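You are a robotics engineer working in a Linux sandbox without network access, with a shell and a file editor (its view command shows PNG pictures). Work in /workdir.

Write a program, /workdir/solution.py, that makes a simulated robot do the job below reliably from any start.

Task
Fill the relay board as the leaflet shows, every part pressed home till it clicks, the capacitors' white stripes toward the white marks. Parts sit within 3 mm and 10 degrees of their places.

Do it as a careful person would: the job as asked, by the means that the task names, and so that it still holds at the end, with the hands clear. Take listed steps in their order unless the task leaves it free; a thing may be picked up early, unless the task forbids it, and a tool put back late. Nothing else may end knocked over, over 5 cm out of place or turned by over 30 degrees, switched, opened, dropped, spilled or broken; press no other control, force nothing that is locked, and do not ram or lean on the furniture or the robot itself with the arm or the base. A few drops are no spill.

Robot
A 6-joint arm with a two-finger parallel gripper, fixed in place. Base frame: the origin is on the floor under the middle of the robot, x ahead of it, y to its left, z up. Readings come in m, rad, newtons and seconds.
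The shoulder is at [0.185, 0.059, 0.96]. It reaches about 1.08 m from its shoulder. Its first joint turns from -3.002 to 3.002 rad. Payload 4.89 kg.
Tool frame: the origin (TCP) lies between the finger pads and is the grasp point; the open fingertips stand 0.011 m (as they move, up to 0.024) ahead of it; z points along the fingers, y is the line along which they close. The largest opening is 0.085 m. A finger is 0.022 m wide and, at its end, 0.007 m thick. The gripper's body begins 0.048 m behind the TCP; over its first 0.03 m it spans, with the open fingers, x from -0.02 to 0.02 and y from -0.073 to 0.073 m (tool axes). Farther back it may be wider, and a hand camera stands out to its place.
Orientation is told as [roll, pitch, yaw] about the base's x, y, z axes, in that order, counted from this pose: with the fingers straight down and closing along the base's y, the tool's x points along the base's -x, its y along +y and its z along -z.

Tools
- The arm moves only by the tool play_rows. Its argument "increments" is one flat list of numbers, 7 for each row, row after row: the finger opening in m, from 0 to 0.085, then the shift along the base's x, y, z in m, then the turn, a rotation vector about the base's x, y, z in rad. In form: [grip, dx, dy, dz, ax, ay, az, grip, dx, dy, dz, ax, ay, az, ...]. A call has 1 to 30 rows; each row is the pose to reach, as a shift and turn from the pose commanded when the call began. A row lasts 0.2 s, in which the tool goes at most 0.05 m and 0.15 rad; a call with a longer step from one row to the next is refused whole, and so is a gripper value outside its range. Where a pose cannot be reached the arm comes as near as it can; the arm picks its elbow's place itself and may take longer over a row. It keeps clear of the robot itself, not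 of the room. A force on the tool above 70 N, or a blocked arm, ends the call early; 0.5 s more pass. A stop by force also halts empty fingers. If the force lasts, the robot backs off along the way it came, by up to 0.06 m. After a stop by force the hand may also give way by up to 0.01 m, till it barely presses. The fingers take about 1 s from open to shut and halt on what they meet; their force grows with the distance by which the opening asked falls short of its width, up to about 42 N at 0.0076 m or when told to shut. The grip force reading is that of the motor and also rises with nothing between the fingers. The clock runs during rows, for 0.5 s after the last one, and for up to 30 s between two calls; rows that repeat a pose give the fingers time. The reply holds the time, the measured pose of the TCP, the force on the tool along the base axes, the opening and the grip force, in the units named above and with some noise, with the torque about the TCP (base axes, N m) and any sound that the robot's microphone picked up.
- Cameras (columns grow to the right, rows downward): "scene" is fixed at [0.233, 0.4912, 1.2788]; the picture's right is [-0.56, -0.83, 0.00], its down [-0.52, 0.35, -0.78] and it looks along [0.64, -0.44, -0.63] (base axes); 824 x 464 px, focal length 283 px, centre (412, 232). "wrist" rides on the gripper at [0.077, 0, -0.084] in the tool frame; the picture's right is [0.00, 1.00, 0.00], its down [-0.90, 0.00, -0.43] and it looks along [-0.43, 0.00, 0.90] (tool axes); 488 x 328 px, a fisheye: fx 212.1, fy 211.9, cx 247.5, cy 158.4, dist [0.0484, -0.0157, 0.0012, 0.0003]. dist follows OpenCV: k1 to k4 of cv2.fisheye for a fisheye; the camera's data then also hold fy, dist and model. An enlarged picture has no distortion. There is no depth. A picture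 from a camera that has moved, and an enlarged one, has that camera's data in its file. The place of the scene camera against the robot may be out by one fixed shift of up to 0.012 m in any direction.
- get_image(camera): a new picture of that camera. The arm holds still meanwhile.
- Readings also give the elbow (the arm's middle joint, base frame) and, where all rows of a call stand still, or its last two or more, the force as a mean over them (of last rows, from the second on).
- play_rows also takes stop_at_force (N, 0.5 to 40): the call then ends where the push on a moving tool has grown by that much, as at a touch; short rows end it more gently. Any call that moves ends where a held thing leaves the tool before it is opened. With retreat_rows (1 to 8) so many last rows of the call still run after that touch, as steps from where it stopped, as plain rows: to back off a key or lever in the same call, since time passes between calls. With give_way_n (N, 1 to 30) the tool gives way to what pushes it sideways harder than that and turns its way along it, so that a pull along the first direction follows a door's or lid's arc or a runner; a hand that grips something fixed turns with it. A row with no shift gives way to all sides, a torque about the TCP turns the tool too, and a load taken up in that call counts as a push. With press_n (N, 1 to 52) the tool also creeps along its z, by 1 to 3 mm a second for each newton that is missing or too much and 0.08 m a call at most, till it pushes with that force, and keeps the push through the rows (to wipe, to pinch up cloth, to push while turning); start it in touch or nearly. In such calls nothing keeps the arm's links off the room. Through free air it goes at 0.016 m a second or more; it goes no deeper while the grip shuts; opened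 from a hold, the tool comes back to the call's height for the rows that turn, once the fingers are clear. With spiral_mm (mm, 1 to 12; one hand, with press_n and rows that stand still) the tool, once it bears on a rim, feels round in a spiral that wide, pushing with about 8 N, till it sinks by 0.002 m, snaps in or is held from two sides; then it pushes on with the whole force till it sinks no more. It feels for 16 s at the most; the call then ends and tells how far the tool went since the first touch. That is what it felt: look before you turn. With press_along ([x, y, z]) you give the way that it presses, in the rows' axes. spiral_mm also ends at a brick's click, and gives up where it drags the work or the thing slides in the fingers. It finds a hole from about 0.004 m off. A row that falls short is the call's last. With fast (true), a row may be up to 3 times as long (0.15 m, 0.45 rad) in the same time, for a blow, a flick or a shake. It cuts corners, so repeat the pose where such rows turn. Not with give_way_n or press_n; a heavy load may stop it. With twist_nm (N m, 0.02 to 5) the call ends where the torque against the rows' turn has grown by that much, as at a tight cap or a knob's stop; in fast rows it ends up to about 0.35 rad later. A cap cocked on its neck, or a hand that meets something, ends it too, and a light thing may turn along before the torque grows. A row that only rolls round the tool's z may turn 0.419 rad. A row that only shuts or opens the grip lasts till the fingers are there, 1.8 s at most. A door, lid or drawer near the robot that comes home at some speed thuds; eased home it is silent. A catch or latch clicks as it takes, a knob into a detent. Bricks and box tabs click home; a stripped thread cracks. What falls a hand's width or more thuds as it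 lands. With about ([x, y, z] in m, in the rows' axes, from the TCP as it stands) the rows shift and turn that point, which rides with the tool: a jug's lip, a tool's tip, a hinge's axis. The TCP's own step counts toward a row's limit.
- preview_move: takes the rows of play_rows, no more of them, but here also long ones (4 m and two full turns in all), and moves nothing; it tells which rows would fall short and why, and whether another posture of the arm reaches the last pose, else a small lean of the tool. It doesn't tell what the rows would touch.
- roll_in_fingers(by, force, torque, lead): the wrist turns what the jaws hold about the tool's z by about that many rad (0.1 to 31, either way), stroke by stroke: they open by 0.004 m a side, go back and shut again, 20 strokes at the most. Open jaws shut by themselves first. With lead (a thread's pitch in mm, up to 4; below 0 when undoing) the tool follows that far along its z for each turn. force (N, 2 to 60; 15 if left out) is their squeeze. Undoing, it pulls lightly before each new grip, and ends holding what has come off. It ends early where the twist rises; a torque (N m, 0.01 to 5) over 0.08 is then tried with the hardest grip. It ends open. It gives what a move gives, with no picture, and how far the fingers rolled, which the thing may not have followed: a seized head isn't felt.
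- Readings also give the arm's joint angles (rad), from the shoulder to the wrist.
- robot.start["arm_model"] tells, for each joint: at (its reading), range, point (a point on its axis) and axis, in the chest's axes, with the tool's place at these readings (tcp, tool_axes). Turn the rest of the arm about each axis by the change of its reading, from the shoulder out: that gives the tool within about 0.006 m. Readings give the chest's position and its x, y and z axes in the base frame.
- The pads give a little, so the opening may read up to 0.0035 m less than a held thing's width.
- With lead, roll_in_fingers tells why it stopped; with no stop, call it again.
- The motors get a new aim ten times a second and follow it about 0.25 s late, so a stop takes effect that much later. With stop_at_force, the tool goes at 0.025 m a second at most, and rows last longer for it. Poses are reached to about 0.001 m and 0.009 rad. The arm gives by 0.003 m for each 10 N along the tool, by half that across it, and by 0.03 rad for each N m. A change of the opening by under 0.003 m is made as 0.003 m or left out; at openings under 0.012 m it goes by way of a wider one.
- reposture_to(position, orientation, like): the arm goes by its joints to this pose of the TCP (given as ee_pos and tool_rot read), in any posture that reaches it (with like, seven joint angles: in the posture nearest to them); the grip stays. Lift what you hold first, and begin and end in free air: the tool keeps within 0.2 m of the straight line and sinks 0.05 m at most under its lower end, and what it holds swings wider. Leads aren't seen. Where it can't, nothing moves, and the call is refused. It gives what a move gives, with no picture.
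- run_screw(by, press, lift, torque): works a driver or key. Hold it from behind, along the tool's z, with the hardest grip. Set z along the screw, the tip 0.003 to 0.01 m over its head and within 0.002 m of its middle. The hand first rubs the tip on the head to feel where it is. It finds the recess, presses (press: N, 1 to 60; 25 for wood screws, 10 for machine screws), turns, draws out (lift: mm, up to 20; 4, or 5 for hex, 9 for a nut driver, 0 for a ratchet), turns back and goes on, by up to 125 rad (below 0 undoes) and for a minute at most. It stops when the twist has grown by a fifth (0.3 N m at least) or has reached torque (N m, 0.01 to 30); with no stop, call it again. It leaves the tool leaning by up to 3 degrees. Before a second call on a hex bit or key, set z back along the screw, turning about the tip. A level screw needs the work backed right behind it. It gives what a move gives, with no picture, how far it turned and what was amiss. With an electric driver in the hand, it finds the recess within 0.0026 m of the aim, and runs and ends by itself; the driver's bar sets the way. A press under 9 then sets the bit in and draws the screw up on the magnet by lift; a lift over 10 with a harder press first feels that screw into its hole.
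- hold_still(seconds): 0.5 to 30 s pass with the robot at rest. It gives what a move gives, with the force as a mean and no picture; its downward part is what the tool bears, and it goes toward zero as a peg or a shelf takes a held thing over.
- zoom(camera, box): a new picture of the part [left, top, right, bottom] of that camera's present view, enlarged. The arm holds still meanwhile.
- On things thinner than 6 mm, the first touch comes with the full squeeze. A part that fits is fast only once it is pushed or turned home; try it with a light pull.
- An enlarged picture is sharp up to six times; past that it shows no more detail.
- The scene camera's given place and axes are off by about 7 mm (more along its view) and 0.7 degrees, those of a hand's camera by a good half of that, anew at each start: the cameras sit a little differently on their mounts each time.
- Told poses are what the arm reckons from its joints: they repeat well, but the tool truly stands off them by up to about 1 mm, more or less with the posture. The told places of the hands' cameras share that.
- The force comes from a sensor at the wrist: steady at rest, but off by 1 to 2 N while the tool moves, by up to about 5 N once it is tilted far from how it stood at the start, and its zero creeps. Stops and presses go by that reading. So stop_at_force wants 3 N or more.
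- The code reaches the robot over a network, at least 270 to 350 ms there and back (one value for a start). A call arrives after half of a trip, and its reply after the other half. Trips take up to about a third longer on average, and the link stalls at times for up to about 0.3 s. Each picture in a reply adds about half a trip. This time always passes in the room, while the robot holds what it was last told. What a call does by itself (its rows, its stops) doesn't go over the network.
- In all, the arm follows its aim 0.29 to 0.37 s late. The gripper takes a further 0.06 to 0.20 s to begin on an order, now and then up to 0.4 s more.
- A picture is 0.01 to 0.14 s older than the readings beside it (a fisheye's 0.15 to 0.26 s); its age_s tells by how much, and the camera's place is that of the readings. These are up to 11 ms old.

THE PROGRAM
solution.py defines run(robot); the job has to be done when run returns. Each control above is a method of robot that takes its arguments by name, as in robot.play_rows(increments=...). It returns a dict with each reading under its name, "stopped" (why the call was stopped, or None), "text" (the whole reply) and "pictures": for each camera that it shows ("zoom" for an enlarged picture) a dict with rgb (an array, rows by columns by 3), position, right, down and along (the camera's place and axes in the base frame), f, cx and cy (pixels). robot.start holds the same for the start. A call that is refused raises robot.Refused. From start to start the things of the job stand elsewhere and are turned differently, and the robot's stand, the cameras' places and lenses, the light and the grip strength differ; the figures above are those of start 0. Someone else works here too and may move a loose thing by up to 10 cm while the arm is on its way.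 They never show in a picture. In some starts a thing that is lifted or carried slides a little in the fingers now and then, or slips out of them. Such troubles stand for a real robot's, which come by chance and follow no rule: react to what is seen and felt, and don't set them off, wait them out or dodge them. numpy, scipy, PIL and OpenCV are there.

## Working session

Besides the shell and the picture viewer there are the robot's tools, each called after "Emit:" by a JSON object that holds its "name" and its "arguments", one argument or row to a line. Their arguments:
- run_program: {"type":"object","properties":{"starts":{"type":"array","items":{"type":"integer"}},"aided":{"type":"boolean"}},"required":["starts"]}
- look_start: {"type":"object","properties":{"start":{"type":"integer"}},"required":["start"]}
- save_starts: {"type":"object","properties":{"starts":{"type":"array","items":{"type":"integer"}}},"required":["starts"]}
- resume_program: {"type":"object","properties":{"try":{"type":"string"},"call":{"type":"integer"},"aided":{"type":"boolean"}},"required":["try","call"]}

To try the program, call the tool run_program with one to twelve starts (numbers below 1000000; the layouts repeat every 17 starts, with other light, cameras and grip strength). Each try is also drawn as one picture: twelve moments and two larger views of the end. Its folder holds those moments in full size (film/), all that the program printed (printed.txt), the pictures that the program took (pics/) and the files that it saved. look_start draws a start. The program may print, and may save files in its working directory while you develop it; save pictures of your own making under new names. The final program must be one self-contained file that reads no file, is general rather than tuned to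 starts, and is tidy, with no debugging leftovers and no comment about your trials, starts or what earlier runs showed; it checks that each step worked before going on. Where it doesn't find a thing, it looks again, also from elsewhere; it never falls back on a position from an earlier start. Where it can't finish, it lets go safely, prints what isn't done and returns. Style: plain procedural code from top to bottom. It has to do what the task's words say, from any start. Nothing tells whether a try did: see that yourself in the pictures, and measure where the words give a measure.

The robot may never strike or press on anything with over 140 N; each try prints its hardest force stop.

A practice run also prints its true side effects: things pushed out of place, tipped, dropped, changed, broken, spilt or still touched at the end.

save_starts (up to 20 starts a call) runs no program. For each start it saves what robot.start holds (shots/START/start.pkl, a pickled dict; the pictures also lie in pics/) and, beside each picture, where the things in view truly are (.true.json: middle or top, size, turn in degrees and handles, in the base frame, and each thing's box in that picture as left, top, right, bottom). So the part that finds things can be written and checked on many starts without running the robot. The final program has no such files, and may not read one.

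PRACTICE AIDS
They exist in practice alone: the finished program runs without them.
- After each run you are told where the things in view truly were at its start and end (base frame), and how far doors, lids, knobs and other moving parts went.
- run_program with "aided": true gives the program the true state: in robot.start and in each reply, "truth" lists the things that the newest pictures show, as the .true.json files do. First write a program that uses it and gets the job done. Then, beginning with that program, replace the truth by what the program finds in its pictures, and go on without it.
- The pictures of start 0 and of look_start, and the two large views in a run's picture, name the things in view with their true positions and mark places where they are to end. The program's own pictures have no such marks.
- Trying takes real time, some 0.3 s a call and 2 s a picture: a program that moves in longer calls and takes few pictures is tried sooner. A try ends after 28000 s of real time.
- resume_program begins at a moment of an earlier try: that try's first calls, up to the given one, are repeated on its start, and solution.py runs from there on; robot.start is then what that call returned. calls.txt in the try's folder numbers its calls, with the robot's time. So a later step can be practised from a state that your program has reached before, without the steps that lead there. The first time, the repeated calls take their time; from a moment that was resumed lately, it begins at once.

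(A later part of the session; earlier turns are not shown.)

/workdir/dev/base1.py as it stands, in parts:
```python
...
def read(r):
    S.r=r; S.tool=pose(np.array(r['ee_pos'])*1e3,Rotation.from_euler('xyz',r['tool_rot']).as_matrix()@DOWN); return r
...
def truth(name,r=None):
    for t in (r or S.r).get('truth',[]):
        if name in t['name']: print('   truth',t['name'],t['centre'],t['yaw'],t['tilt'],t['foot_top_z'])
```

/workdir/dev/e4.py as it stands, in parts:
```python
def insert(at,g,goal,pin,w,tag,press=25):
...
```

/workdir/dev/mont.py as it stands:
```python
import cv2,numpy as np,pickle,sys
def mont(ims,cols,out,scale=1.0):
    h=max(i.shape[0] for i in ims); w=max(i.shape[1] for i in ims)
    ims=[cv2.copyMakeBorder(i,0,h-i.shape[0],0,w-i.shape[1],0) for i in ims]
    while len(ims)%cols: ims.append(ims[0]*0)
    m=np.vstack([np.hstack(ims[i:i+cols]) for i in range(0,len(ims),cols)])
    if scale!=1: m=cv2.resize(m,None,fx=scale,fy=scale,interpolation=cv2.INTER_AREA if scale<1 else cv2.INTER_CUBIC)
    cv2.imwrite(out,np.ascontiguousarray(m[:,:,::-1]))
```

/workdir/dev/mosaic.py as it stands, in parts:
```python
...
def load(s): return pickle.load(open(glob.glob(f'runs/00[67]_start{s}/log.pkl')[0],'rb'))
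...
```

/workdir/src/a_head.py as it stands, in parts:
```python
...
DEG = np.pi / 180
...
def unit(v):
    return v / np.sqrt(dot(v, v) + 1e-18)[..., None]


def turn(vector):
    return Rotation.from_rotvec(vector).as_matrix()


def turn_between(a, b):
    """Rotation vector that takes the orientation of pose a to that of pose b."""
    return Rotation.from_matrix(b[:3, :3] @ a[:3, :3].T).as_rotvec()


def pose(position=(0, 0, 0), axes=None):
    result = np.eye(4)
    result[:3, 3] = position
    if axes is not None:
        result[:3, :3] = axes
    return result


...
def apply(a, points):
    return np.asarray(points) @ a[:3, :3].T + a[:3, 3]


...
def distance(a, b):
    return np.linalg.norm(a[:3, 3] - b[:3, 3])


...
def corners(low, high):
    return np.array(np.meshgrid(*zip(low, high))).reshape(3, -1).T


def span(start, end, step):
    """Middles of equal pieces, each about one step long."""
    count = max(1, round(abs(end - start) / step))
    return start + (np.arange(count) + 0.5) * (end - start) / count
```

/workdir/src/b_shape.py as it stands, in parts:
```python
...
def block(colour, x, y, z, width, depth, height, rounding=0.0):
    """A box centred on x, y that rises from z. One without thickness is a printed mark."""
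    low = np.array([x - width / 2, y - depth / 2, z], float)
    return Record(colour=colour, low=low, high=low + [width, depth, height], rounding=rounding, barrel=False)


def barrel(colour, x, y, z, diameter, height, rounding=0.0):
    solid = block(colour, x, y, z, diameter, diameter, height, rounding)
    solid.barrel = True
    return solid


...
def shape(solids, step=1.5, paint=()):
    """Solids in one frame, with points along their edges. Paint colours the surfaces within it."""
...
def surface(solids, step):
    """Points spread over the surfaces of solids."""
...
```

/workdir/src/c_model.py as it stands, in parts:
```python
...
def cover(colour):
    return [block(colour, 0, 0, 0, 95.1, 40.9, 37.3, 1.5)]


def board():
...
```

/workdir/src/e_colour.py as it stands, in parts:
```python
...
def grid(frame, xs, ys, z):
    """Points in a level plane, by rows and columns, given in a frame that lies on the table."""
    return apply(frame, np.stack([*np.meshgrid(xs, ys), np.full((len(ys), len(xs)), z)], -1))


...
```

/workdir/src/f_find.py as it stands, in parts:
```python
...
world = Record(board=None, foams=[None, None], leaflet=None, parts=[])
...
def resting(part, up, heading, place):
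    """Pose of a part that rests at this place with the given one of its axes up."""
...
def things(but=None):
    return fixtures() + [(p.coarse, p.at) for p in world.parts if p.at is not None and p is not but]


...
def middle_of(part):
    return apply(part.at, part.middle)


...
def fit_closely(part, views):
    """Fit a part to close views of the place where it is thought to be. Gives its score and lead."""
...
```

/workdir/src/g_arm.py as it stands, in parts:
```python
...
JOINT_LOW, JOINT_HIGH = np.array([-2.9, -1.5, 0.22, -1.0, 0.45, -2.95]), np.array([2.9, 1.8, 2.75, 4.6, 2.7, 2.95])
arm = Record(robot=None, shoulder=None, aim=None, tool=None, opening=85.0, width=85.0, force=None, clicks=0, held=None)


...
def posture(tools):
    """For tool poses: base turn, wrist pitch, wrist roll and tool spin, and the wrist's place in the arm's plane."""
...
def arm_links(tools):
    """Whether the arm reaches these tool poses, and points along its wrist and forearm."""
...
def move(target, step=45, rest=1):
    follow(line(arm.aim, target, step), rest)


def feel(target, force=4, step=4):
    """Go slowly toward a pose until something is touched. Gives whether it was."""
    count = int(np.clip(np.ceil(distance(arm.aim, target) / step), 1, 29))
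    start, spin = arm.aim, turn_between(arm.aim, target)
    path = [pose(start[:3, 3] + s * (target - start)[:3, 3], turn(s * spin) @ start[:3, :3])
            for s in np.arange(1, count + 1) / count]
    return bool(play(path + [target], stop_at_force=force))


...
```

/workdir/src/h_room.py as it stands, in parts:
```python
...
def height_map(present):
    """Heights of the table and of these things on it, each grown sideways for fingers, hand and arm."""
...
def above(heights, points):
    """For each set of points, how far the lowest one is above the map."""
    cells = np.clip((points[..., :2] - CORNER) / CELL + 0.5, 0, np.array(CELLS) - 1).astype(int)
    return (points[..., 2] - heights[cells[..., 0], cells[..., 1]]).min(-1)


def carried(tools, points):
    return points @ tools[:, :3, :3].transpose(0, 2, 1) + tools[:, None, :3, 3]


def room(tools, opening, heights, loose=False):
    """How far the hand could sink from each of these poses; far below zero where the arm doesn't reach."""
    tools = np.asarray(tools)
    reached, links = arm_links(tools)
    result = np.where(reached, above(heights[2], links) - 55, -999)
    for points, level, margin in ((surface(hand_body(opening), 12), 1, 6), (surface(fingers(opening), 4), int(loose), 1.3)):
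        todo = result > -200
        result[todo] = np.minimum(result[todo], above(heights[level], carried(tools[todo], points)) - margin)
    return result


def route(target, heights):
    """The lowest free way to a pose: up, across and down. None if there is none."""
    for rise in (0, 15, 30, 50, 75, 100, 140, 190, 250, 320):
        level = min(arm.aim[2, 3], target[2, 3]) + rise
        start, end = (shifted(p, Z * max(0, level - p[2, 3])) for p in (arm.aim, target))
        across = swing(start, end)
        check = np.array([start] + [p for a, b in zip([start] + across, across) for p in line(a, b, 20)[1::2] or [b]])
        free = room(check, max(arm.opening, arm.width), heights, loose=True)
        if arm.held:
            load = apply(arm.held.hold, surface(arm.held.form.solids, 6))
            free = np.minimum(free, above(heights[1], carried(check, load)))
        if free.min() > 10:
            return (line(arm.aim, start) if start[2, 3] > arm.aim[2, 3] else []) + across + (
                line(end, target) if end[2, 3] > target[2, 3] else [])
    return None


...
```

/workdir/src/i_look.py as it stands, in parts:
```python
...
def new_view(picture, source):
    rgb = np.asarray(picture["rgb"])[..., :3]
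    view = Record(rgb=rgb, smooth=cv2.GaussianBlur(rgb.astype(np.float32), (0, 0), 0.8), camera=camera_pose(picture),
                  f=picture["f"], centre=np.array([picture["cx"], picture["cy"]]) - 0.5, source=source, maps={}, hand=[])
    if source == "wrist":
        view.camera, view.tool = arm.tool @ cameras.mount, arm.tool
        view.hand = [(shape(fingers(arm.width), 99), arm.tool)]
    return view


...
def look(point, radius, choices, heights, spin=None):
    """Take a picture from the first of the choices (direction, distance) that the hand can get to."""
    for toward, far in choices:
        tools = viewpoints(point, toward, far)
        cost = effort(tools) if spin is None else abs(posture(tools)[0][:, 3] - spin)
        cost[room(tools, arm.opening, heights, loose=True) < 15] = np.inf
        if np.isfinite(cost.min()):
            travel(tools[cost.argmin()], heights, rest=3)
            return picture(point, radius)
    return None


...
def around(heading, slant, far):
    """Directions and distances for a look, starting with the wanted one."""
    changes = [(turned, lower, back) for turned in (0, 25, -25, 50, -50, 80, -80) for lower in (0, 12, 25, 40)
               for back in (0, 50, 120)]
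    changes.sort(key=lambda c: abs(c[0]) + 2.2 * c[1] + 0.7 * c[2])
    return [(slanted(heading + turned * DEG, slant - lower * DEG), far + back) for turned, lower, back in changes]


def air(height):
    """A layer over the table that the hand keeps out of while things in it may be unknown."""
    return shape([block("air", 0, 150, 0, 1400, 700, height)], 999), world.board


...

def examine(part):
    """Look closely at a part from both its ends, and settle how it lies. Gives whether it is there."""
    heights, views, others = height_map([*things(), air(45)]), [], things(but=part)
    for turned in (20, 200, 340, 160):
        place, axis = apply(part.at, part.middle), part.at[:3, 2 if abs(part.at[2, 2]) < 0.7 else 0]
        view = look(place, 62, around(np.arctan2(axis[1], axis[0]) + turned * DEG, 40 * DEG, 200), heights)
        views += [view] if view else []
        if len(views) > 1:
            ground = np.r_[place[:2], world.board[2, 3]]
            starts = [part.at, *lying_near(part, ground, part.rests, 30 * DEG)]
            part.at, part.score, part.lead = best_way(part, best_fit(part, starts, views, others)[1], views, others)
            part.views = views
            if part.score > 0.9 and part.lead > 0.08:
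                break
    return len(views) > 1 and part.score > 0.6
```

```bash
cd /workdir && cat dev/lib.py dev/t4.py dev/t13.py dev/fake.py dev/e4.py; ls runs v
```

```text
import sys,glob,pickle,time,json; sys.path.insert(0,'/workdir/dev')
from mont import mont
for _f in sorted(glob.glob('/workdir/src/*.py')): exec(compile(open(_f).read(),_f,'exec'),globals())
np.set_printoptions(precision=2,suppress=True,linewidth=170)
def oldview(p,cal=np.zeros(6)):
    cam=pose(np.array(p['position'])*1e3,Rotation.from_matrix(np.array([p['right'],p['down'],p['along']]).T).as_matrix())
    tool=pose(np.array(p['ee_pos'])*1e3,Rotation.from_euler('xyz',p['tool_rot']).as_matrix()@np.diag([-1.,1,-1]))
    return Record(rgb=p['rgb'],smooth=cv2.GaussianBlur(p['rgb'].astype(np.float32),(0,0),0.8),told=cam,camera=nudged(cam,cal),f=p['f'],centre=np.array([p['cx'],p['cy']])-0.5,hand=[],tool=tool,opening=p['grip']*1e3,tag=p['tag'])
CAL0=np.array([-3.77,-0.16,4.88,-8.89e-3,8.14e-3,0.68e-3])
def draw(view,things,crop=None,size=None,gain=True):
    im=view.rgb.astype(np.float32); k=1; o=np.zeros(2)
    if crop is not None:
        c,d=project(view,np.array(crop[0],float)); h=crop[1]*view.f/d; k=size/(2*h); o=c-h
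        im=cv2.warpAffine(im,np.array([[k,0,-o[0]*k],[0,k,-o[1]*k]]),(size,size),flags=cv2.INTER_CUBIC)
    if gain: im=im*min(3,230/max(np.percentile(im,98),1))
    im=np.ascontiguousarray(np.clip(im,0,255).astype(np.uint8))
    for form,at in things:
        i,P,_,_,_=seen_edges(form,apply(inverse(at),view.camera[:3,3]))
        for u in (project(view,apply(at,P))[0]-o)*k: cv2.circle(im,(int(u[0]*16),int(u[1]*16)),12,(0,255,255),-1,cv2.LINE_AA,4)
    return im
def measure(make,x0,insts,reaches=(2,1.5,1,0.7,0.5,0.4,0.4),freeviews=0.1,fixpose=False,step=1.5):
    """insts: list of [pose,views]; fits dims + poses + small per-view camera corrections"""
    names=list(x0); x=np.array([x0[n] for n in names],float)
    for reach in reaches:
        form=shape(make(**dict(zip(names,x))),step); Fs=[]
        for j in range(len(x)):
            for e in (1e-4,-1e-4):
                y=x.copy(); y[j]+=e; g=shape(make(**dict(zip(names,y))),step)
                if len(g.edges)==len(form.edges): break
            Fs.append((g.edges-form.edges)/e)
        nv=sum(len(i[1]) for i in insts); n=len(x)+6*len(insts)+6*nv; R=[];E=[];W=[]; c=len(x)+6*len(insts); pull=np.zeros(n); cs=[]
        for ii,(at,views) in enumerate(insts):
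            for v in views:
                if not hasattr(v,'cam0'): v.cam0=v.camera.copy()
                pull[c:c+6]=twist_between(v.camera,v.cam0); cs.append((v,c))
                m=match_edges(form,at,v,reach)
                if m:
                    i,_,_,out,_=seen_edges(form,apply(inverse(at),v.camera[:3,3])); out=out[np.searchsorted(i,m.index)]
                    nl=m.normal@at[:3,:3]; r=np.zeros((len(nl),n))
                    for j,F in enumerate(Fs): r[:,j]=((F[m.index,:3]+F[m.index,12:13]*out)*nl).sum(1)
                    r[:,len(x)+6*ii:len(x)+6*ii+6]=np.c_[nl,np.cross(m.local,nl)]
                    nc=m.normal@v.camera[:3,:3]; pc=apply(inverse(v.camera),m.world)
                    r[:,c:c+6]=-np.c_[nc,np.cross(pc,nc)]
                    R.append(r);E.append(m.error);W.append(m.weight)
                c+=6
        R=np.vstack(R);E=np.concatenate(E);W=np.concatenate(W)
        K=np.diag(np.r_[np.full(len(x),0.3),np.tile([1e-2]*3+[1]*3,len(insts))*(1e9 if fixpose else 1),np.tile(np.r_[[1]*3,[2e5]*3]*(0.5/freeviews)**2,nv)])
        s=solve(R,E,W,0.5*reach,K,pull); x+=s[:len(x)]
        for ii in range(len(insts)): insts[ii][0]=nudged(insts[ii][0],s[len(x)+6*ii:len(x)+6*ii+6])
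        for v,c in cs: v.camera=nudged(v.camera,s[c:c+6])
    print(' '.join(f'{a}={b:.2f}' for a,b in zip(names,x)),'| med',np.median(abs(E[W>.3])).round(3))
    return dict(zip(names,x)),shape(make(**dict(zip(names,x))),step)
def mkview(p,err=np.eye(4),source='wrist'):
    v=oldview(p); v.camera=v.told@err; v.maps={}; v.source=source
    if source=='wrist': v.hand=[(shape(fingers(v.opening),99),v.tool)]
    return v
def startview(s):
    p=dict(pickle.load(open(f'/workdir/shots/{s}/start.pkl','rb'))['pictures']['scene'],ee_pos=[0,0,0],tool_rot=[0,0,0],grip=0,tag='scene'); return mkview(p,source='scene')
def tiles(s,tags=('tile','first')): return [mkview(p) for p in pickle.load(open(glob.glob(f'/workdir/runs/00[67]_start{s}/log.pkl')[0],'rb')) if p['tag'] in tags and p['rgb'].shape[0]==488]
def unslim(d,err):
    v=Record(**d); v.smooth=cv2.GaussianBlur(v.rgb.astype(np.float32),(0,0),0.8); v.camera=v.told@err; v.maps={}; return v
def rundir(s): return f'/workdir/runs/{"009" if s<8 else "010"}_start{s}'
def survey(s):
    L=pickle.load(open(rundir(s)+'/log.pkl','rb')); cameras.white=L['white']; cameras.error=L['error']; cameras.mount=L['mount']
    world.board=L['board']; world.leaflet=L['leaflet']; world.foams=[None,None]; world.parts=leaflet_parts()
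    return [unslim(d,L['error']) for d in L['V']],[unslim(d,L['error']) for d in L['C']]
arm.shoulder=np.array([60,0,960.])
def unslim2(d):
    v=Record(**d); v.smooth=cv2.GaussianBlur(v.rgb.astype(np.float32),(0,0),0.8); v.camera=v.tool@cameras.mount; v.maps={}; return v
def closeups(s):
    L=pickle.load(open(sorted(glob.glob(f'/workdir/runs/01[1-3]_start{s}/log.pkl'))[-1],'rb')); cameras.white=L['white']; cameras.mount=L['mount']
    world.board=L['board']; world.leaflet=L['leaflet']; world.foams=L['foams']; world.parts=leaflet_parts()
    for p,(at,sc,lead,vs),first in zip(world.parts,L['parts'],L['first']): p.at,p.score,p.lead,p.raw,p.first=at,sc,lead,vs,first
    return L
from lib import *
TR=pickle.load(open('dev/truth.pkl','rb')); BB=pickle.load(open('dev/boards.pkl','rb'))
NAMES={'clear fuse cover':'fuse cover','gold heat sink':'heat sink','purple capacitor':'capacitor','cream timer module':'timer','two-way terminal plug':'2-way plug','three-way terminal plug':'3-way plug','four-way terminal plug':'4-way plug','small red knob':'red knob','small white knob':'white knob'}
PARTS={p.name:p for p in leaflet_parts()}
def setup(s):
    b,err,white=BB[s]; cameras.white['wrist']=white; V=tiles(s)
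    for v in V: v.camera=v.told@err
    return b,V
if __name__=='__main__':
    L=pickle.load(open('runs/005_start0/log.pkl','rb')); P0=pickle.load(open('dev/parts0.pkl','rb')); cameras.white['wrist']=BB[0][2]; err=nudged(np.eye(4),CAL0); ims=[]
    for tag,name in (('relay','blue relay'),('fuse','red fuse'),('timer','timer'),('cap','capacitor'),('plug4','4-way plug'),('sink','heat sink'),('knob','white knob'),('cover','fuse cover')):
        V=[mkview(p,err) for p in L if p['tag']==tag]; part=PARTS[name]; ref=P0[tag][1]
        for pair in ((1,2),(-1,-2),(0,1),(0,-1)):
            t0=time.time(); W=[V[i] for i in pair]; c=apply(ref,part.middle); c[2]=740; c[:2]+=np.random.randn(2)*2.5
            at,sc,lead=search(part,c,W); w=min(same_ways(part),key=lambda w:angle(at@w,ref))
            print(f'{name:12s}',pair,twist_between(ref,at@w)*[1,1,1,57,57,57],f'score {sc:.2f} lead {lead:.2f} sup {edge_support(part.form,at,W)[0]:.2f} {time.time()-t0:.1f}s')
from t4 import *
for s in map(int,sys.argv[1:]):
    L=closeups(s); T=[(NAMES.get(t['name'],t['name']),np.array(t['centre'])*1e3,t) for t in TR[s]]; o=[]; t0=time.time()
    for p in world.parts:
        if not p.raw: continue
        old=p.at; p.at=p.first; sc,lead=fit_closely(p,[unslim2(d) for d in p.raw[:2]])
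        c=apply(p.at,p.form.middle); d=[np.linalg.norm(c-q) for n,q,t in T if n==p.name]
        o.append(f'{sc:.1f}/{min(lead,.99)*100:.0f}'+(f'!{min(d):.0f}' if d and min(d)>1.5 else '')+('' if alike(p,old,p.at,6) else '*'))
    t1=time.time(); good=[p.at for p in world.parts]; V=[unslim2(d) for d in L['V']]
    for p in world.parts: p.at=None
    for _ in range(2): find_parts([p for p in world.parts if p.at is None],V)
    bad=[p.name for p in world.parts if p.at is None or min(np.linalg.norm(middle_of(p)-apply(g,p.middle)) for g,q in zip(good,world.parts) if q.name==p.name)>6]
    print(s,' '.join(o),round(t1-t0),round(time.time()-t1),bad,flush=True)
# dry run of the motion code with a fake robot (pictures are blank)
import sys,pickle,numpy as np; sys.path.insert(0,'/workdir')
from scipy.spatial.transform import Rotation as Rt
import solution as S
st=pickle.load(open('/workdir/shots/0/start.pkl','rb')); print({k:(v if k!='rgb' else v.shape) for k,v in st['pictures']['wrist'].items()})
class R:
    start=st; p=np.array(st['ee_pos']); M=np.eye(3); n=0
    def play_rows(s,increments,**k):
        a=np.array(increments).reshape(-1,7); d=np.diff(np.vstack([np.zeros(7),a]),axis=0); s.n+=len(a)
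        assert len(a)<=30 and np.linalg.norm(d[:,1:4],axis=1).max()<=.05 and np.linalg.norm(d[:,4:],axis=1).max()<=.15,(len(a),np.linalg.norm(d[:,4:],axis=1).max())
        s.p=s.p+a[-1,1:4]; s.M=Rt.from_rotvec(a[-1,4:]).as_matrix()@s.M
        return dict(stopped=None,ee_pos=s.p,tool_rot=Rt.from_matrix(s.M).as_euler('xyz'),gripper_width=a[-1,0],wrist_force=[0,0,0])
    def zoom(s,camera,box):
        c=S.arm.tool@S.cameras.mount; print(s.n,box,S.arm.tool[:3,3].round(),S.posture(S.arm.tool)[0].round(2))
        return dict(pictures=dict(zoom=dict(rgb=np.zeros((488,488,3),np.uint8),position=c[:3,3]/1e3,right=c[:3,0],down=c[:3,1],along=c[:3,2],f=400,cx=244,cy=360)))
S.calibrate=S.balance=lambda v:0
S.find_leaflet=lambda v:setattr(S.world,'leaflet',S.world.board@S.pose([0,188,0],S.turn(-S.X*.52)))
fr=S.find_rectangles; S.find_rectangles=lambda v,*a,**k: fr(v,*a,**k) if len(v)==1 else [(S.world.board,1)]
import os; os.chdir('/tmp'); S.run(R())
def insert(at,g,goal,pin,w,tag,press=25):
    pick=at@g
    travel(shifted(pick,-60*pick[:3,2]),grip=w+14)
    wz(apply(at,[0,0,10]),70,tag+'_pre')
    go(pick,step=10,stop_at_force=6); say('at pick',pick)
    grip(0); say('gripped',pick); print(S.r['text'])
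    wz(apply(at,[0,0,10]),70,tag+'_grip',hold=inverse(g))
    go(shifted(pick,Z*40),step=15); say('lifted',pick)
    put=goal@g
    travel(shifted(put,Z*(pin+4))); say('hover',put)
    wz(apply(goal,[0,0,25]),90,tag+'_hover',hold=inverse(g)); sz(goal[:3,3]+Z*20,40,tag+'_hover')
    go(shifted(put,-Z*3),step=2,stop_at_force=4); say('touch',put); print(S.r['text'])
    sz(goal[:3,3]+Z*20,40,tag+'_touch')
    return put
def press(goal,h,tag):
    top=pose(apply(goal,[0,0,h+tip(0)]),DOWN)
    travel(shifted(top,Z*15),grip=0); say('over',top)
    go(shifted(top,-Z*8),step=2,stop_at_force=3); say('ptouch',top)
    for k in range(8):
        play([shifted(S.tool,-Z*1.5)]*3); say('push',top)
        if S.r['wrist_force'][2]>35: break
    print(S.r['text'])
    go(shifted(top,Z*40)); sz(goal[:3,3]+Z*20,40,tag+'_pressed')
def run(robot):
    init(robot); S.scene=robot.start['pictures']['scene']
    at=lying([506.9,460.6,744.5],[-.97,-.25],1,0)
    g=grasp(X,45*DEG,[4.8,0,10.2],29,-1); goal=seat(-78+11,0,12.8,1)
    put=insert(at,g,goal,12,29,'fuse')
    grip(40); say('open',put); go(shifted(S.tool,-40*put[:3,2])); sz(goal[:3,3]+Z*20,40,'fuse_free')
    press(goal,20.8,'fuse')
    at=lying([704.6,500.6,751],[.726,-.688],1,0)
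    g=grasp(X,45*DEG,[0,0,14],28,-1); goal=seat(-25,68,8.8)
    put=insert(at,g,goal,8,28,'relay')
    for k in range(8):
        play([shifted(S.tool,-Z*1.5)]*3); say('push',put)
        if S.r['wrist_force'][2]>35: break
    sz(goal[:3,3]+Z*20,40,'relay_pushed')
    grip(40); say('open',put); go(shifted(S.tool,-40*put[:3,2])); sz(goal[:3,3]+Z*20,40,'relay_free')
    press(goal,34.8,'relay')
    save()
runs:
002_start0
003_start0
004_start0
005_start0
006_start0
006_start1
006_start2
006_start3
006_start4
006_start5
006_start6
006_start7
006_start8
007_start10
007_start11
007_start12
007_start13
007_start14
007_start15
007_start16
007_start9
008_start0
009_start0
009_start1
009_start2
009_start3
009_start4
009_start5
009_start6
009_start7
010_start10
010_start11
010_start12
010_start13
010_start14
010_start15
010_start16
010_start8
010_start9
011_start0
011_start1
011_start2
011_start3
011_start4
011_start5
011_start6
011_start7

v:
a.png
b.png
c.png
o1.txt
```

View /workdir/start0/pics/000_scene.png

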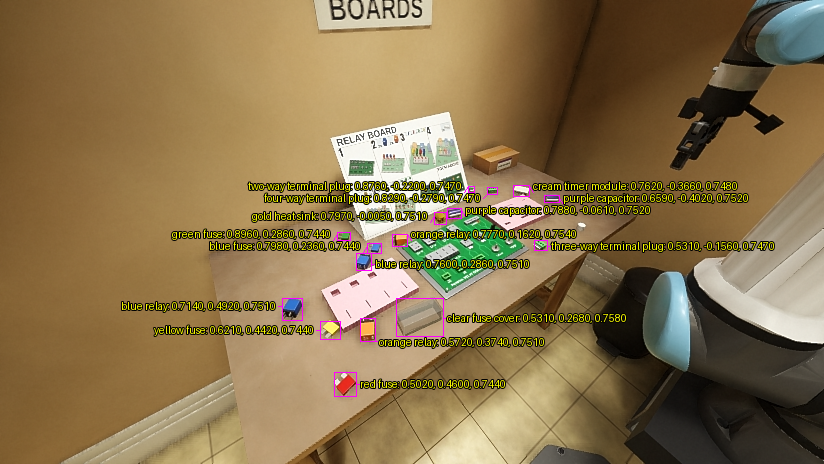

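```bash
cd /workdir && cat dev/base1.py | head -80; ls runs/008_start0 runs/008_start0/pics | head -60; cat dev/mont.py; export OMP_NUM_THREADS=1; python3 - <<'E'
import pickle,numpy as np
TR=pickle.load(open('dev/truth.pkl','rb'))
for t in TR[0]: print(t)
E
```

```text
# ---- experiment helpers (mm)
import pickle,time
np.set_printoptions(precision=2,suppress=True,linewidth=170)
DOWN=np.diag([-1.,1,-1])
S=Record(log=[],grip=85)
def read(r):
    S.r=r; S.tool=pose(np.array(r['ee_pos'])*1e3,Rotation.from_euler('xyz',r['tool_rot']).as_matrix()@DOWN); return r
def init(robot):
    S.robot=robot; read(robot.start)
def play(poses,grip=None,**kw):
    if grip is not None: S.grip=grip
    rows=[[S.grip/1e3,*((p[:3,3]-S.tool[:3,3])/1e3),*turn_between(S.tool,p)] for p in poses]
    return read(S.robot.play_rows(increments=[float(x) for r in rows for x in r],**kw))
def line(a,b,step=45,astep=.13):
    w=turn_between(a,b); d=b[:3,3]-a[:3,3]; n=int(max(1,np.ceil(np.linalg.norm(d)/step),np.ceil(np.linalg.norm(w)/astep)))
    return [pose(a[:3,3]+d*k/n,turn(w*k/n)@a[:3,:3]) for k in range(1,n+1)]
def eul(t):
    W=t[:3,3]-242*t[:3,2]-[60,0,960]; q1=np.arctan2(W[1],W[0])-np.arcsin(134/np.hypot(W[0],W[1]))
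    return np.r_[q1,Rotation.from_matrix(turn(-q1*Z)@t[:3,:3]@DOWN).as_euler('YXZ')]
def arc(a,b):
    ea,eb=eul(a),eul(b); n=int(max(1,np.ceil(distance(a,b)/45),np.ceil(abs(eb-ea).sum()/.125)))
    out=[]
    for k in range(1,n+1):
        e=ea+(eb-ea)*k/n; out.append(pose(a[:3,3]+(b[:3,3]-a[:3,3])*k/n,turn(e[0]*Z)@Rotation.from_euler('YXZ',e[1:]).as_matrix()@DOWN))
    return out
def follow(path,grip=None,**kw):
    while path:
        n=1
        while n<min(len(path),28) and angle(S.tool,path[n])<1.9: n+=1
        part,path=path[:n],path[n:]
        r=play(part+([part[-1]] if not path else []),grip,**kw)
        if r['stopped']: print('stopped',r['stopped']); break
    return r
def go(t,grip=None,step=45,**kw): return follow(line(S.tool,t,step),grip,**kw)
def travel(t,z=900,grip=None):
    a=shifted(S.tool,Z*max(0,z-S.tool[2,3])); b=shifted(t,Z*max(0,z-t[2,3]))
    r=follow(line(S.tool,a)+arc(a,b)+line(b,t),grip)
    if distance(S.tool,t)>1.5 or angle(S.tool,t)>.02: print('MISS',twist_between(t,S.tool),np.array(r['joint angles']))
    return r
def grip(w): return play([S.tool]*2,w)
def tip(w): return 11+np.sqrt(57.5**2-(w/2-5.7)**2)-44
def say(tag,ref=None):
    r=S.r; t=r['text']; 
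    print(f"[{tag}] t={r['t']:.1f} p={S.tool[:3,3] if ref is None else S.tool[:3,3]-ref[:3,3]} F={np.array(r['wrist_force'])} T={np.array(r['wrist_torque'])} w={r['gripper_width']*1e3:.1f} ff={r['finger_force']:.0f} stop={r['stopped']}",{k:v for k,v in r.items() if k not in KNOWN})
KNOWN={'stopped','text','t','ee_pos','tool_rot','wrist_force','wrist_torque','gripper_width','finger_force','joint angles','elbow','pictures','truth','chest position','chest axes','arm_model'}
CP=np.array([77,0,-84.]); CA=np.array([-0.4305,0,0.9026]); CD=np.array([-0.9026,0,-0.4305])
def fish(P):
    v=apply(inverse(S.tool),P)-CP; x,y,z=v[1],v@CD,v@CA
    th=np.arctan2(np.hypot(x,y),z); r=th*(1+0.0484*th**2-0.0157*th**4)*212; h=max(np.hypot(x,y),1e-9)
    return 247.5+r*x/h,158.4+r*y/h
def keep(r,name,tag,**more):
    pic=dict(r['pictures'][name]); tr=r.get('truth'); r=S.r
    pic.update(tag=tag,ee_pos=r['ee_pos'],tool_rot=r['tool_rot'],q=r['joint angles'],grip=r['gripper_width'],truth=tr,**more)
    S.log.append(pic); return pic
def wz(P,half,tag,**more):
    u,v=fish(P); v=min(v,328-half)
    return keep(S.robot.zoom(camera='wrist',box=[int(max(0,u-half)),int(max(0,v-half)),int(min(488,u+half)),int(min(328,v+half))]),'zoom',tag,**more)
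def sz(P,half,tag):
    c=S.scene; v=np.array(P)/1e3-c['position']
    u=c['cx']+c['f']*(v@c['right'])/(v@c['along']); w=c['cy']+c['f']*(v@c['down'])/(v@c['along'])
    return keep(S.robot.zoom(camera='scene',box=[int(max(0,u-half)),int(max(0,w-half*.56)),int(min(824,u+half)),int(min(464,w+half*.56))]),'zoom',tag)
def save(n='log.pkl'): pickle.dump(S.log,open(n,'wb'))
def grasp(side,beta,tipc,w,cam):
    """tool pose in the part frame: leaning beta toward 'side'; cam=+1: camera on the lean side"""
    side=np.array(side,float); t=-side*np.sin(beta)-Z*np.cos(beta); x=cam*(side*np.cos(beta)-Z*np.sin(beta))
    return pose(np.array(tipc,float)-t*tip(w),np.array([x,np.cross(t,x),t]).T)
def lying(p,zax,up,upax):
    zax=unit(np.array([*zax,0.])); o=np.cross(zax,Z*up)
    return pose(p,np.array([Z*up,o,zax] if upax==0 else [-o,Z*up,zax]).T)
BOARD=pose([650.45,29.14,740],np.array([[0,1,0],[-1,0,0],[0,0,1.]]))
def seat(x,y,h,flip=0): return BOARD@pose([x,y,16.6+h],turn(Z*np.pi*flip))
def truth(name,r=None):
    for t in (r or S.r).get('truth',[]):
        if name in t['name']: print('   truth',t['name'],t['centre'],t['yaw'],t['tilt'],t['foot_top_z'])
runs/008_start0:
calls.txt
film
film.png
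log.pkl
pics
printed.txt
solution.py

runs/008_start0/pics:
000_scene.json
000_scene.png
000_wrist.json
000_wrist.png
004_zoom.json
004_zoom.png
008_zoom.json
008_zoom.png
013_zoom.json
013_zoom.png
014_zoom.json
014_zoom.png
016_zoom.json
016_zoom.png
020_zoom.json
020_zoom.png
036_zoom.json
036_zoom.png
040_zoom.json
040_zoom.png
044_zoom.json
044_zoom.png
050_zoom.json
050_zoom.png
051_zoom.json
051_zoom.png
053_zoom.json
053_zoom.png
064_zoom.json
064_zoom.png
068_zoom.json
068_zoom.png
083_zoom.json
083_zoom.png
import cv2,numpy as np,pickle,sys
def mont(ims,cols,out,scale=1.0):
    h=max(i.shape[0] for i in ims); w=max(i.shape[1] for i in ims)
    ims=[cv2.copyMakeBorder(i,0,h-i.shape[0],0,w-i.shape[1],0) for i in ims]
    while len(ims)%cols: ims.append(ims[0]*0)
    m=np.vstack([np.hstack(ims[i:i+cols]) for i in range(0,len(ims),cols)])
    if scale!=1: m=cv2.resize(m,None,fx=scale,fy=scale,interpolation=cv2.INTER_AREA if scale<1 else cv2.INTER_CUBIC)
    cv2.imwrite(out,np.ascontiguousarray(m[:,:,::-1]))
{'name': 'orange relay', 'centre': [0.572, 0.374, 0.751], 'size': [0.022, 0.028, 0.043], 'yaw': 124.0, 'tilt': 90, 'foot_top_z': [0.74, 0.762]}
{'name': 'blue relay', 'centre': [0.76, 0.286, 0.751], 'size': [0.022, 0.028, 0.043], 'yaw': 132.0, 'tilt': 90, 'foot_top_z': [0.74, 0.762]}
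{'name': 'blue relay', 'centre': [0.714, 0.492, 0.751], 'size': [0.022, 0.028, 0.043], 'yaw': -43.0, 'tilt': 90, 'foot_top_z': [0.74, 0.762]}
{'name': 'orange relay', 'centre': [0.777, 0.162, 0.754], 'size': [0.022, 0.028, 0.043], 'yaw': 0.0, 'tilt': 85, 'foot_top_z': [0.739, 0.768]}
{'name': 'cream timer module', 'centre': [0.762, -0.366, 0.748], 'size': [0.05, 0.016, 0.046], 'yaw': -153.0, 'tilt': 90, 'foot_top_z': [0.74, 0.756]}
{'name': 'yellow fuse', 'centre': [0.621, 0.442, 0.744], 'size': [0.009, 0.029, 0.033], 'yaw': 110.0, 'tilt': 90, 'foot_top_z': [0.74, 0.749]}
{'name': 'green fuse', 'centre': [0.896, 0.286, 0.744], 'size': [0.009, 0.029, 0.033], 'yaw': 54.0, 'tilt': 90, 'foot_top_z': [0.74, 0.749]}
{'name': 'red fuse', 'centre': [0.502, 0.46, 0.744], 'size': [0.009, 0.029, 0.033], 'yaw': 15.0, 'tilt': 90, 'foot_top_z': [0.74, 0.749]}
{'name': 'blue fuse', 'centre': [0.798, 0.236, 0.744], 'size': [0.009, 0.029, 0.033], 'yaw': 46.0, 'tilt': 90, 'foot_top_z': [0.74, 0.749]}
{'name': 'clear fuse cover', 'centre': [0.531, 0.268, 0.758], 'size': [0.095, 0.041, 0.037], 'yaw': -98.0, 'tilt': 0, 'foot_top_z': [0.74, 0.777]}
{'name': 'purple capacitor', 'centre': [0.659, -0.402, 0.752], 'size': [0.025, 0.025, 0.046], 'yaw': -127.0, 'tilt': 90, 'foot_top_z': [0.74, 0.765]}
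{'name': 'purple capacitor', 'centre': [0.788, -0.061, 0.752], 'size': [0.025, 0.025, 0.046], 'yaw': -105.0, 'tilt': 90, 'foot_top_z': [0.74, 0.765]}
{'name': 'two-way terminal plug', 'centre': [0.876, -0.22, 0.747], 'size': [0.017, 0.015, 0.027], 'yaw': 64.0, 'tilt': 90, 'foot_top_z': [0.74, 0.755]}
{'name': 'three-way terminal plug', 'centre': [0.531, -0.156, 0.747], 'size': [0.025, 0.015, 0.027], 'yaw': -3.0, 'tilt': 90, 'foot_top_z': [0.74, 0.755]}
{'name': 'four-way terminal plug', 'centre': [0.829, -0.279, 0.747], 'size': [0.032, 0.015, 0.027], 'yaw': -116.0, 'tilt': 90, 'foot_top_z': [0.74, 0.755]}
{'name': 'gold heat sink', 'centre': [0.797, -0.005, 0.751], 'size': [0.022, 0.025, 0.03], 'yaw': -4.0, 'tilt': 90, 'foot_top_z': [0.74, 0.762]}
```

```bash
cd /workdir && export OMP_NUM_THREADS=1 && python3 - <<'E'
import sys; sys.path.insert(0,'dev')
from mont import mont
import pickle
L=pickle.load(open('runs/008_start0/log.pkl','rb'))
print([(p['tag'],p['rgb'].shape) for p in L])
import cv2
ims=[cv2.resize(p['rgb'],(440,440)) for p in L if p['tag'] in ('fuse_pre','fuse_grip','fuse_hover','relay_pre','relay_grip','relay_hover') and p['rgb'].shape[1]==488]
mont(ims,3,'v/a.png')
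E
```

```text
[('fuse_pre', (488, 488, 3)), ('fuse_grip', (488, 488, 3)), ('fuse_hover', (488, 488, 3)), ('fuse_hover', (464, 824, 3)), ('fuse_touch', (464, 824, 3)), ('fuse_free', (464, 824, 3)), ('fuse_pressed', (464, 824, 3)), ('relay_pre', (488, 488, 3)), ('relay_grip', (488, 488, 3)), ('relay_hover', (488, 488, 3)), ('relay_hover', (464, 824, 3)), ('relay_touch', (464, 824, 3)), ('relay_pushed', (464, 824, 3)), ('relay_free', (464, 824, 3)), ('relay_pressed', (464, 824, 3))]
```

View /workdir/v/a.png

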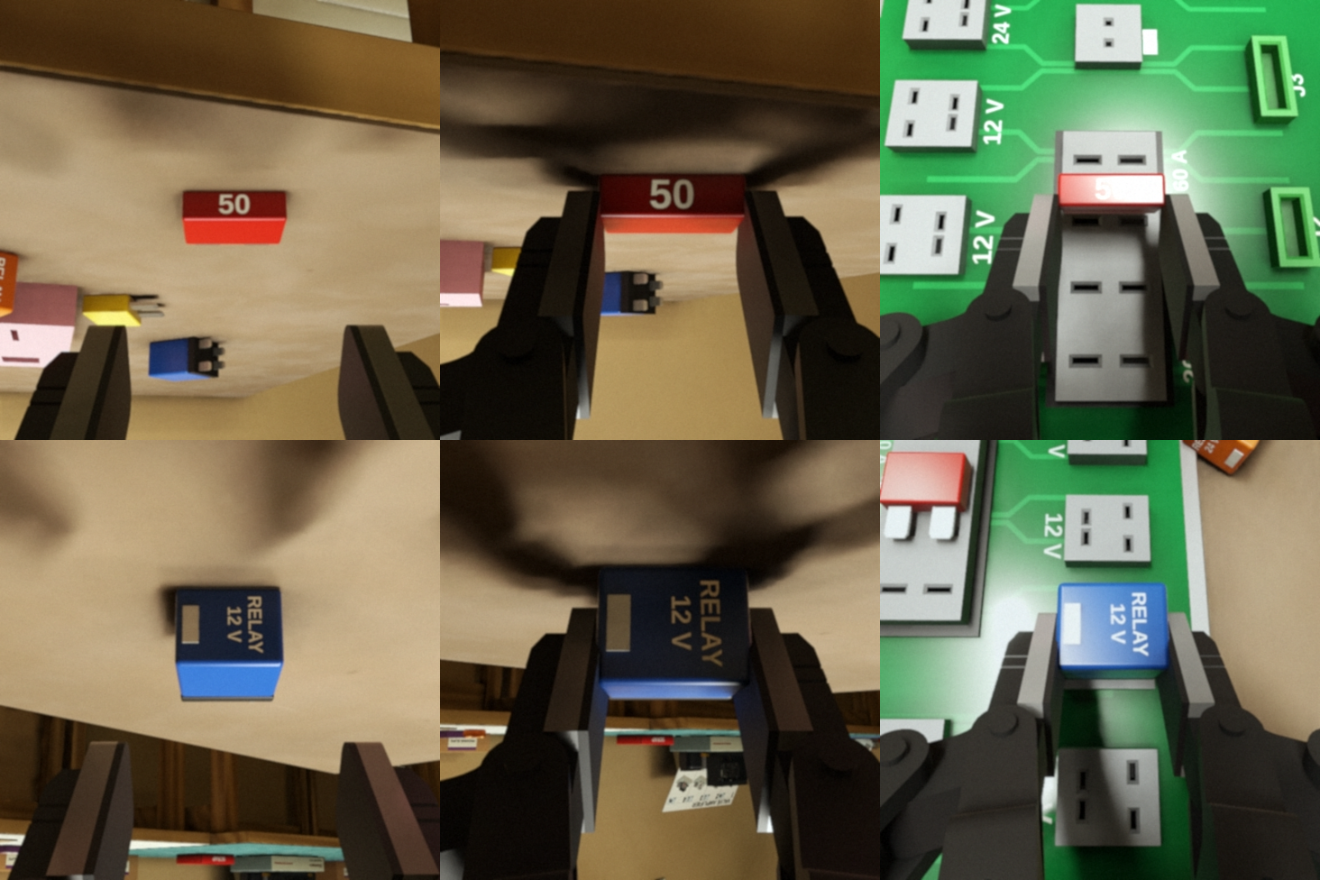

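```bash
cd /workdir && cat > src/c_rig.py <<'E'
# ---------------------------------------------------------------- the hand, in the tool's frame

FINGER = shape([block("black", 0, thickness / 2, -start, width, thickness, start - end)
                for width, thickness, start, end in ((22, 7.5, 38, 0), (22, 13, 38, 13), (28, 33, 60, 33))], 99)
HAND = [block("black", 0, 0, -100, 40, 142, 52), barrel("black", 0, 0, -160, 78, 72),
        block("black", -40, 0, -115, 28, 34, 38), block("black", 83, 0, -113, 37, 30, 36),
        block("black", 55, 0, -135, 50, 20, 35), barrel("black", 0, 0, -295, 84, 135)]
FINGER_POINTS = corners(FINGER.lows[0], FINGER.highs[0]), surface(FINGER.solids, 4)
HAND_POINTS = np.vstack([corners(s.low, s.high) for s in HAND if not s.barrel]), surface(HAND, 12)


def fingertip(opening):
    """How far the fingertips stand ahead of the TCP."""
    return np.sqrt(57.5 ** 2 - (opening / 2 - 5.7) ** 2) - 33


def finger_poses(tools, opening):
    """Poses of the two fingers, each with its origin at the inner edge of its tip."""
    offset = np.stack(np.broadcast_arrays(0, opening / 2, fingertip(opening), 1), -1)[..., None]
    fingers = [tools * [1, 1, 1, 1], tools * [-1, -1, 1, 1]]
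    for finger in fingers:
        finger[..., 3:] = finger @ offset
    return fingers


E
python3 - <<'E'
import re
p='/workdir/src/h_room.py'; s=open(p).read()
a=s.index('def room('); b=s.index('def route(')
s=s[:a]+'''def has_room(tools, opening, heights, spare=None):
    """Whether the arm reaches each of these poses with nothing in the hand's way.

    With spare, that much more must be free below it, and the fingers keep farther off too.
    """
    free, links = arm_links(tools)
    free &= above(heights[2], links) > 55
    fingers = finger_poses(tools, opening)
    for on_finger, on_hand in zip(FINGER_POINTS, HAND_POINTS):
        for finger in fingers:
            free[free] = above(heights[bool(spare)], carried(finger[free], on_finger)) > (spare or 1.3)
        free[free] = above(heights[1], carried(tools[free], on_hand)) > 6 + (spare or 0)
    return free


'''+s[b:]
s=s.replace('''        free = room(check, max(arm.opening, arm.width), heights, loose=True)
        if arm.held:
            load = apply(arm.held.hold, surface(arm.held.form.solids, 6))
            free = np.minimum(free, above(heights[1], carried(check, load)))
        if free.min() > 10:
''','''        if arm.held and above(heights[1], carried(check @ arm.hold, arm.held.skin)).min() < 10:
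            continue
        if has_room(check, max(arm.opening, arm.width), heights, 10).all():
''')
open(p,'w').write(s)
p='/workdir/src/i_look.py'; s=open(p).read()
s=s.replace("view.hand = [(shape(fingers(arm.width), 99), arm.tool)]","view.hand = [(FINGER, at) for at in finger_poses(arm.tool, arm.width)]")
s=s.replace("cost[room(tools, arm.opening, heights, loose=True) < 15] = np.inf","cost[~has_room(tools, arm.opening, heights, 12)] = np.inf")
s=s[:s.index('def examine(')]+'''def examine(part):
    """Look closely at a part from both its ends, and settle how it lies. Gives the views if it is there."""
    heights, views, score = height_map([*things(), air(45)]), [], 0
    for turned in (20, 200, 320, 140):
        axis = part.at[:3, 2 if abs(part.at[2, 2]) < 0.7 else 0]
        view = look(middle_of(part), 62, around(np.arctan2(axis[1], axis[0]) + turned * DEG, 40 * DEG, 200), heights)
        views += [view] if view else []
        if len(views) > 1:
            score, lead = fit_closely(part, views)
            note("examine", part.name, len(views), score, lead, at=part.at)  #DBG
            if score > 0.9 and lead > 0.08:
                break
    part.examined = score > 0.6
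    return views if part.examined else None


'''
open(p,'w').write(s)
p='/workdir/src/g_arm.py'; s=open(p).read()
s=s.replace('''arm = Record(robot=None, shoulder=None, aim=None, tool=None, opening=85.0, width=85.0, force=None, clicks=0, held=None)''','''arm = Record(robot=None, shoulder=None, aim=None, tool=None, opening=85.0, width=85.0, force=None, clicks=0,
             held=None, hold=None)''')
s=s.replace('''def feel(target''','''def settle(target, tolerance=0.15):
    """Go to a pose close by, and take out what the arm misses it by."""
    for _ in range(4):
        move(pose((arm.aim + target - arm.tool)[:3, 3], turn(turn_between(arm.tool, target)) @ arm.aim[:3, :3]), 15, 2)
        note("settle", (target - arm.tool)[:3, 3], 1000 * turn_between(arm.tool, target))  #DBG
        if distance(arm.tool, target) < tolerance:
            break


def feel(target''')
open(p,'w').write(s)
E
cat > src/j_plan.py <<'E'
# ---------------------------------------------------------------- choosing a grip

def pad_face(part, across):
    """For fingers that close along this axis: the part's width, its middle, and the points that a pad may cover."""
    low, high = part.low.copy(), part.high.copy()
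    if abs(across[2]) > 0.5:
        lowest = part.form.lows[:, 2] == part.form.low[2]
        low = np.r_[np.minimum(part.form.lows[lowest].min(0)[:2], -3), part.form.low[2]]
        high[:2] = -low[:2]
        first, second = X * high[0], Y * high[1]
    else:
        side = np.cross(across, Z)
        first, second = side * (4 if part.barrel else abs(side) @ high), Z * (high[2] - low[2]) / 2
    width = 2 * high[0] if part.barrel and abs(across[2]) < 0.5 else abs(across) @ (high - low)
    a, b = np.meshgrid(*(span(-1, 1, 2 / np.linalg.norm(v)) for v in (first, second)))
    return width, (low + high) / 2, a.reshape(-1, 1) * first + b.reshape(-1, 1) * second


def grips(part, at):
    """The ways to hold a part that lies at a pose: tool poses in the part's frame, widths, and merits."""
    up, tools, widths, merits = at[2, :3], [], [], []
    for across in [*(turn(Z * a * DEG) @ X for a in range(0, 360, 15 if part.barrel else 90)), Z, -Z]:
        width, middle, face = pad_face(part, across)
        if abs(across @ up) > 0.55 or width > 70:
            continue
        top = Z if abs(across[2]) < 0.5 else unit(up * (X + Y))
        for lean in range(-180, 180, 15 if up[2] > 0.9 or top is not Z else 5):
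            ahead = -turn(across * lean * DEG) @ top
            if ahead @ up > -0.5:
                continue
            side = np.cross(across, ahead)
            x, z = face @ side, face @ ahead
            shift, depth = (a.ravel() for a in np.meshgrid(np.arange(-9, 10, 3), np.arange(5, 31, 1.5) + z.min()))
            covered = (abs(x - shift[:, None]) < 11) & (z < depth[:, None])
            count = covered.sum(1)
            off_centre = np.linalg.norm((covered @ face)[:, :2], axis=1) / (count + 1)
            good = (count >= 9) & (depth < z.max() + 4)
            poses = np.tile(pose(middle, np.array([side, across, ahead]).T), (good.sum(), 1, 1))
            poses[:, :3, 3] += np.outer(shift, side)[good] + np.outer(depth - fingertip(width), ahead)[good]
            tools.append(poses)
            widths.append(np.full(good.sum(), width))
            merits.append((np.sqrt(np.minimum(count / 60, 1)) - 0.015 * off_centre - 0.004 * abs(shift)
                           - 0.002 * (depth - z.min()) - 0.6 * abs(across @ up) - 0.3 * abs(across[2]))[good])
    return Record(tools=np.vstack(tools), widths=np.concatenate(widths), merits=np.concatenate(merits))


def chosen(choices, index):
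    return Record(**{name: values[index] for name, values in vars(choices).items()})


def fit_for_setting(choices):
    """Those grips with which a part can be set into a socket; best where the camera then sees it well."""
    lean = np.arccos(np.clip(-choices.tools[:, 2, 2], -1, 1)) / DEG
    camera_low = choices.tools[:, 2, 0] < -0.1
    cost = np.where(lean < 25, 0.02 * lean, 0.5 + 0.012 * abs(lean - 52) * ~camera_low) + 0.4 * camera_low
    return chosen(Record(tools=choices.tools, widths=choices.widths, merits=choices.merits - cost),
                  (lean < 56) & (abs(choices.tools[:, 2, 1]) < 0.1))


def fit_for_laying(choices, at):
    """The same grips, best where the hand stands upright."""
    return Record(tools=choices.tools, widths=choices.widths,
                  merits=choices.merits - 0.8 * (choices.tools[:, :3, 2] @ at[2, :3] + 1))


def way_up(tools):
    """The steepest direction in which open fingers can leave what is between them."""
    across = tools[..., :3, 1]
    return unit(Z - across * across[..., 2:])


def can_grip(tools, widths, play_room, heights):
    """Whether the hand can come down to these poses with open fingers, and close them there."""
    free = has_room(tools, widths + play_room, heights)
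    free[free] = has_room(tools[free], widths[free], heights)
    for back in (12, 45):
        raised = tools[free]
        raised[:, :3, 3] += back * way_up(raised)
        free[free] = has_room(raised, widths[free] + play_room, heights)
    return free


def best_leg(choices, at, goals, heights):
    """The best grip that has room both where the part lies and at one of the goals; None if none has."""
    for play_room in (12, 6):
        order = np.argsort(-choices.merits)
        for batch in (chosen(choices, order[i:i + 400]) for i in range(0, len(order), 400)):
            batch = chosen(batch, can_grip(at @ batch.tools, batch.widths, play_room, heights))
            merits = np.array([np.where(can_grip(goal @ batch.tools, batch.widths, 7, heights), batch.merits
                                        - 0.02 * abs(posture(goal @ batch.tools)[0][:, 3]), -np.inf) for goal in goals])
            if np.isfinite(merits).any():
                goal, best = np.unravel_index(merits.argmax(), merits.shape)
                return Record(grip=batch.tools[best], width=batch.widths[best], opening=batch.widths[best] + play_room,
                              goal=goals[goal], merit=merits.max())
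    return None


def socket_goals(part):
    return [world.board @ part.socket @ way for way in part.ways if way[2, 2] > 0]


def pocket_goals(part):
    """The part's poses in the free pockets of the foam blocks."""
    goals = [world.foams[side] @ pose([x, y, 18], turn(Z * a)) for side, x, y in part.pockets for a in (0, np.pi)]
    return [goal for goal in goals if all(np.linalg.norm(middle_of(p) - goal[:3, 3]) > 45
                                          for p in world.parts if p.at is not None and p is not part)]


def free_places(near, heights):
    """Free places on the table in front of the leaflet, the nearest first."""
    places = grid(world.board, np.arange(-440, 441, 20), np.arange(-160, 161, 20), 0).reshape(-1, 3)
    places = places[above(heights[2], places[:, None]) > -1]
    places = places[np.argsort(np.linalg.norm(places - near, axis=1) + 0.3 * abs(places - world.board[:3, 3]).sum(1))]
    return [p for i, p in enumerate(places) if (np.linalg.norm(places[:i] - p, axis=1) > 30).all() or i % 6 == 0]


def laying_leg(part, goals, heights):
    """A leg that lays the part on a free place, turned so that it can go on from there to one of the goals."""
    up = part.at[2, :3]
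    if part.barrel and abs(up[2]) < 0.7:
        up = unit(up * (X + Y))
    else:
        up = np.sign(up) * (abs(up) == abs(up).max())
    level = resting(part, up, 0, world.board[:3, 3])
    onward = fit_for_setting(grips(part, level))
    tips = finger_poses(level @ onward.tools, onward.widths)
    onward = chosen(onward, np.minimum(*(carried(f, FINGER_POINTS[0])[..., 2].min(1) for f in tips))
                    > world.board[2, 3] + 1.5)
    onward = chosen(onward, np.any([can_grip(goal @ onward.tools, onward.widths, 7, heights) for goal in goals], 0))
    first = fit_for_laying(grips(part, part.at), part.at)
    first = chosen(first, can_grip(part.at @ first.tools, first.widths, 6, heights))
    if not len(onward.tools) or not len(first.tools):
        return None
    onward, first = chosen(onward, np.argsort(-onward.merits)[:1]), chosen(first, np.argsort(-first.merits)[:400])
    for place in free_places(middle_of(part), heights)[:40]:
        rests = np.array([resting(part, up, heading * DEG, place) for heading in range(0, 360, 15)])
        good = can_grip(rests @ onward.tools[0], onward.widths.repeat(len(rests)), 16, heights)
        good &= np.roll(good, 1) & np.roll(good, -1)
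        leg = good.any() and best_leg(first, part.at, rests[good], heights)
        if leg:
            return leg
    return None


def plan(part, heights):
    """The next leg of a part's way: into its socket, into a foam pocket, or to a better place on the table."""
    if part.ways[-1][2, 2] < 0 and part.at[2, 2] < 0:
        part.at = part.at @ part.ways[-1]
    setting = fit_for_setting(grips(part, part.at))
    for kind, goals in (("socket", socket_goals(part)), ("pocket", pocket_goals(part))):
        leg = goals and best_leg(setting, part.at, goals, heights)
        if leg:
            return kind, leg
        leg = goals and laying_leg(part, goals, heights)
        if leg:
            return "table", leg
    return None, None


E
cat > dev/t15.py <<'E'
# planner over all layouts, with surveyed poses
from t4 import *
def note(*a,**k): pass
print(pickle.load(open('dev/world0.pkl','rb')).__class__)
E
cat dev/t7.py; export OMP_NUM_THREADS=1 OPENBLAS_NUM_THREADS=1; python3 dev/t15.py
```

```text
from t4 import *
out={}
for s in map(int,sys.argv[1:]):
    t0=time.time(); V,C=survey(s); b=world.board
    find_foam(0,V); find_foam(1,V); t1=time.time(); find_parts(world.parts,V); find_parts([p for p in world.parts if p.at is None],V)
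    r=inverse(b)@world.leaflet; msg=[]
    T=[(NAMES.get(t['name'],t['name']),np.array(t['centre'])*1e3,t) for t in TR[s]]
    for p in world.parts:
        if p.at is None: msg.append(f'MISSING {p.name}'); continue
        c=apply(p.at,p.form.middle); d=[np.linalg.norm(c-q) for n,q,t in T if n==p.name]
        if not d: msg.append(f'({p.name} {p.score:.2f})')
        elif min(d)>6 or p.score<.9: msg.append(f'{p.name} off {min(d):.0f} sc {p.score:.2f}')
    print(s,r[:2,3].round(),f'{t1-t0:.0f}s {time.time()-t1:.0f}s','; '.join(msg),flush=True)
    pickle.dump((world.board,world.leaflet,world.foams,[p.at for p in world.parts]),open(f'dev/world{s}.pkl','wb'))
<class 'tuple'>
```

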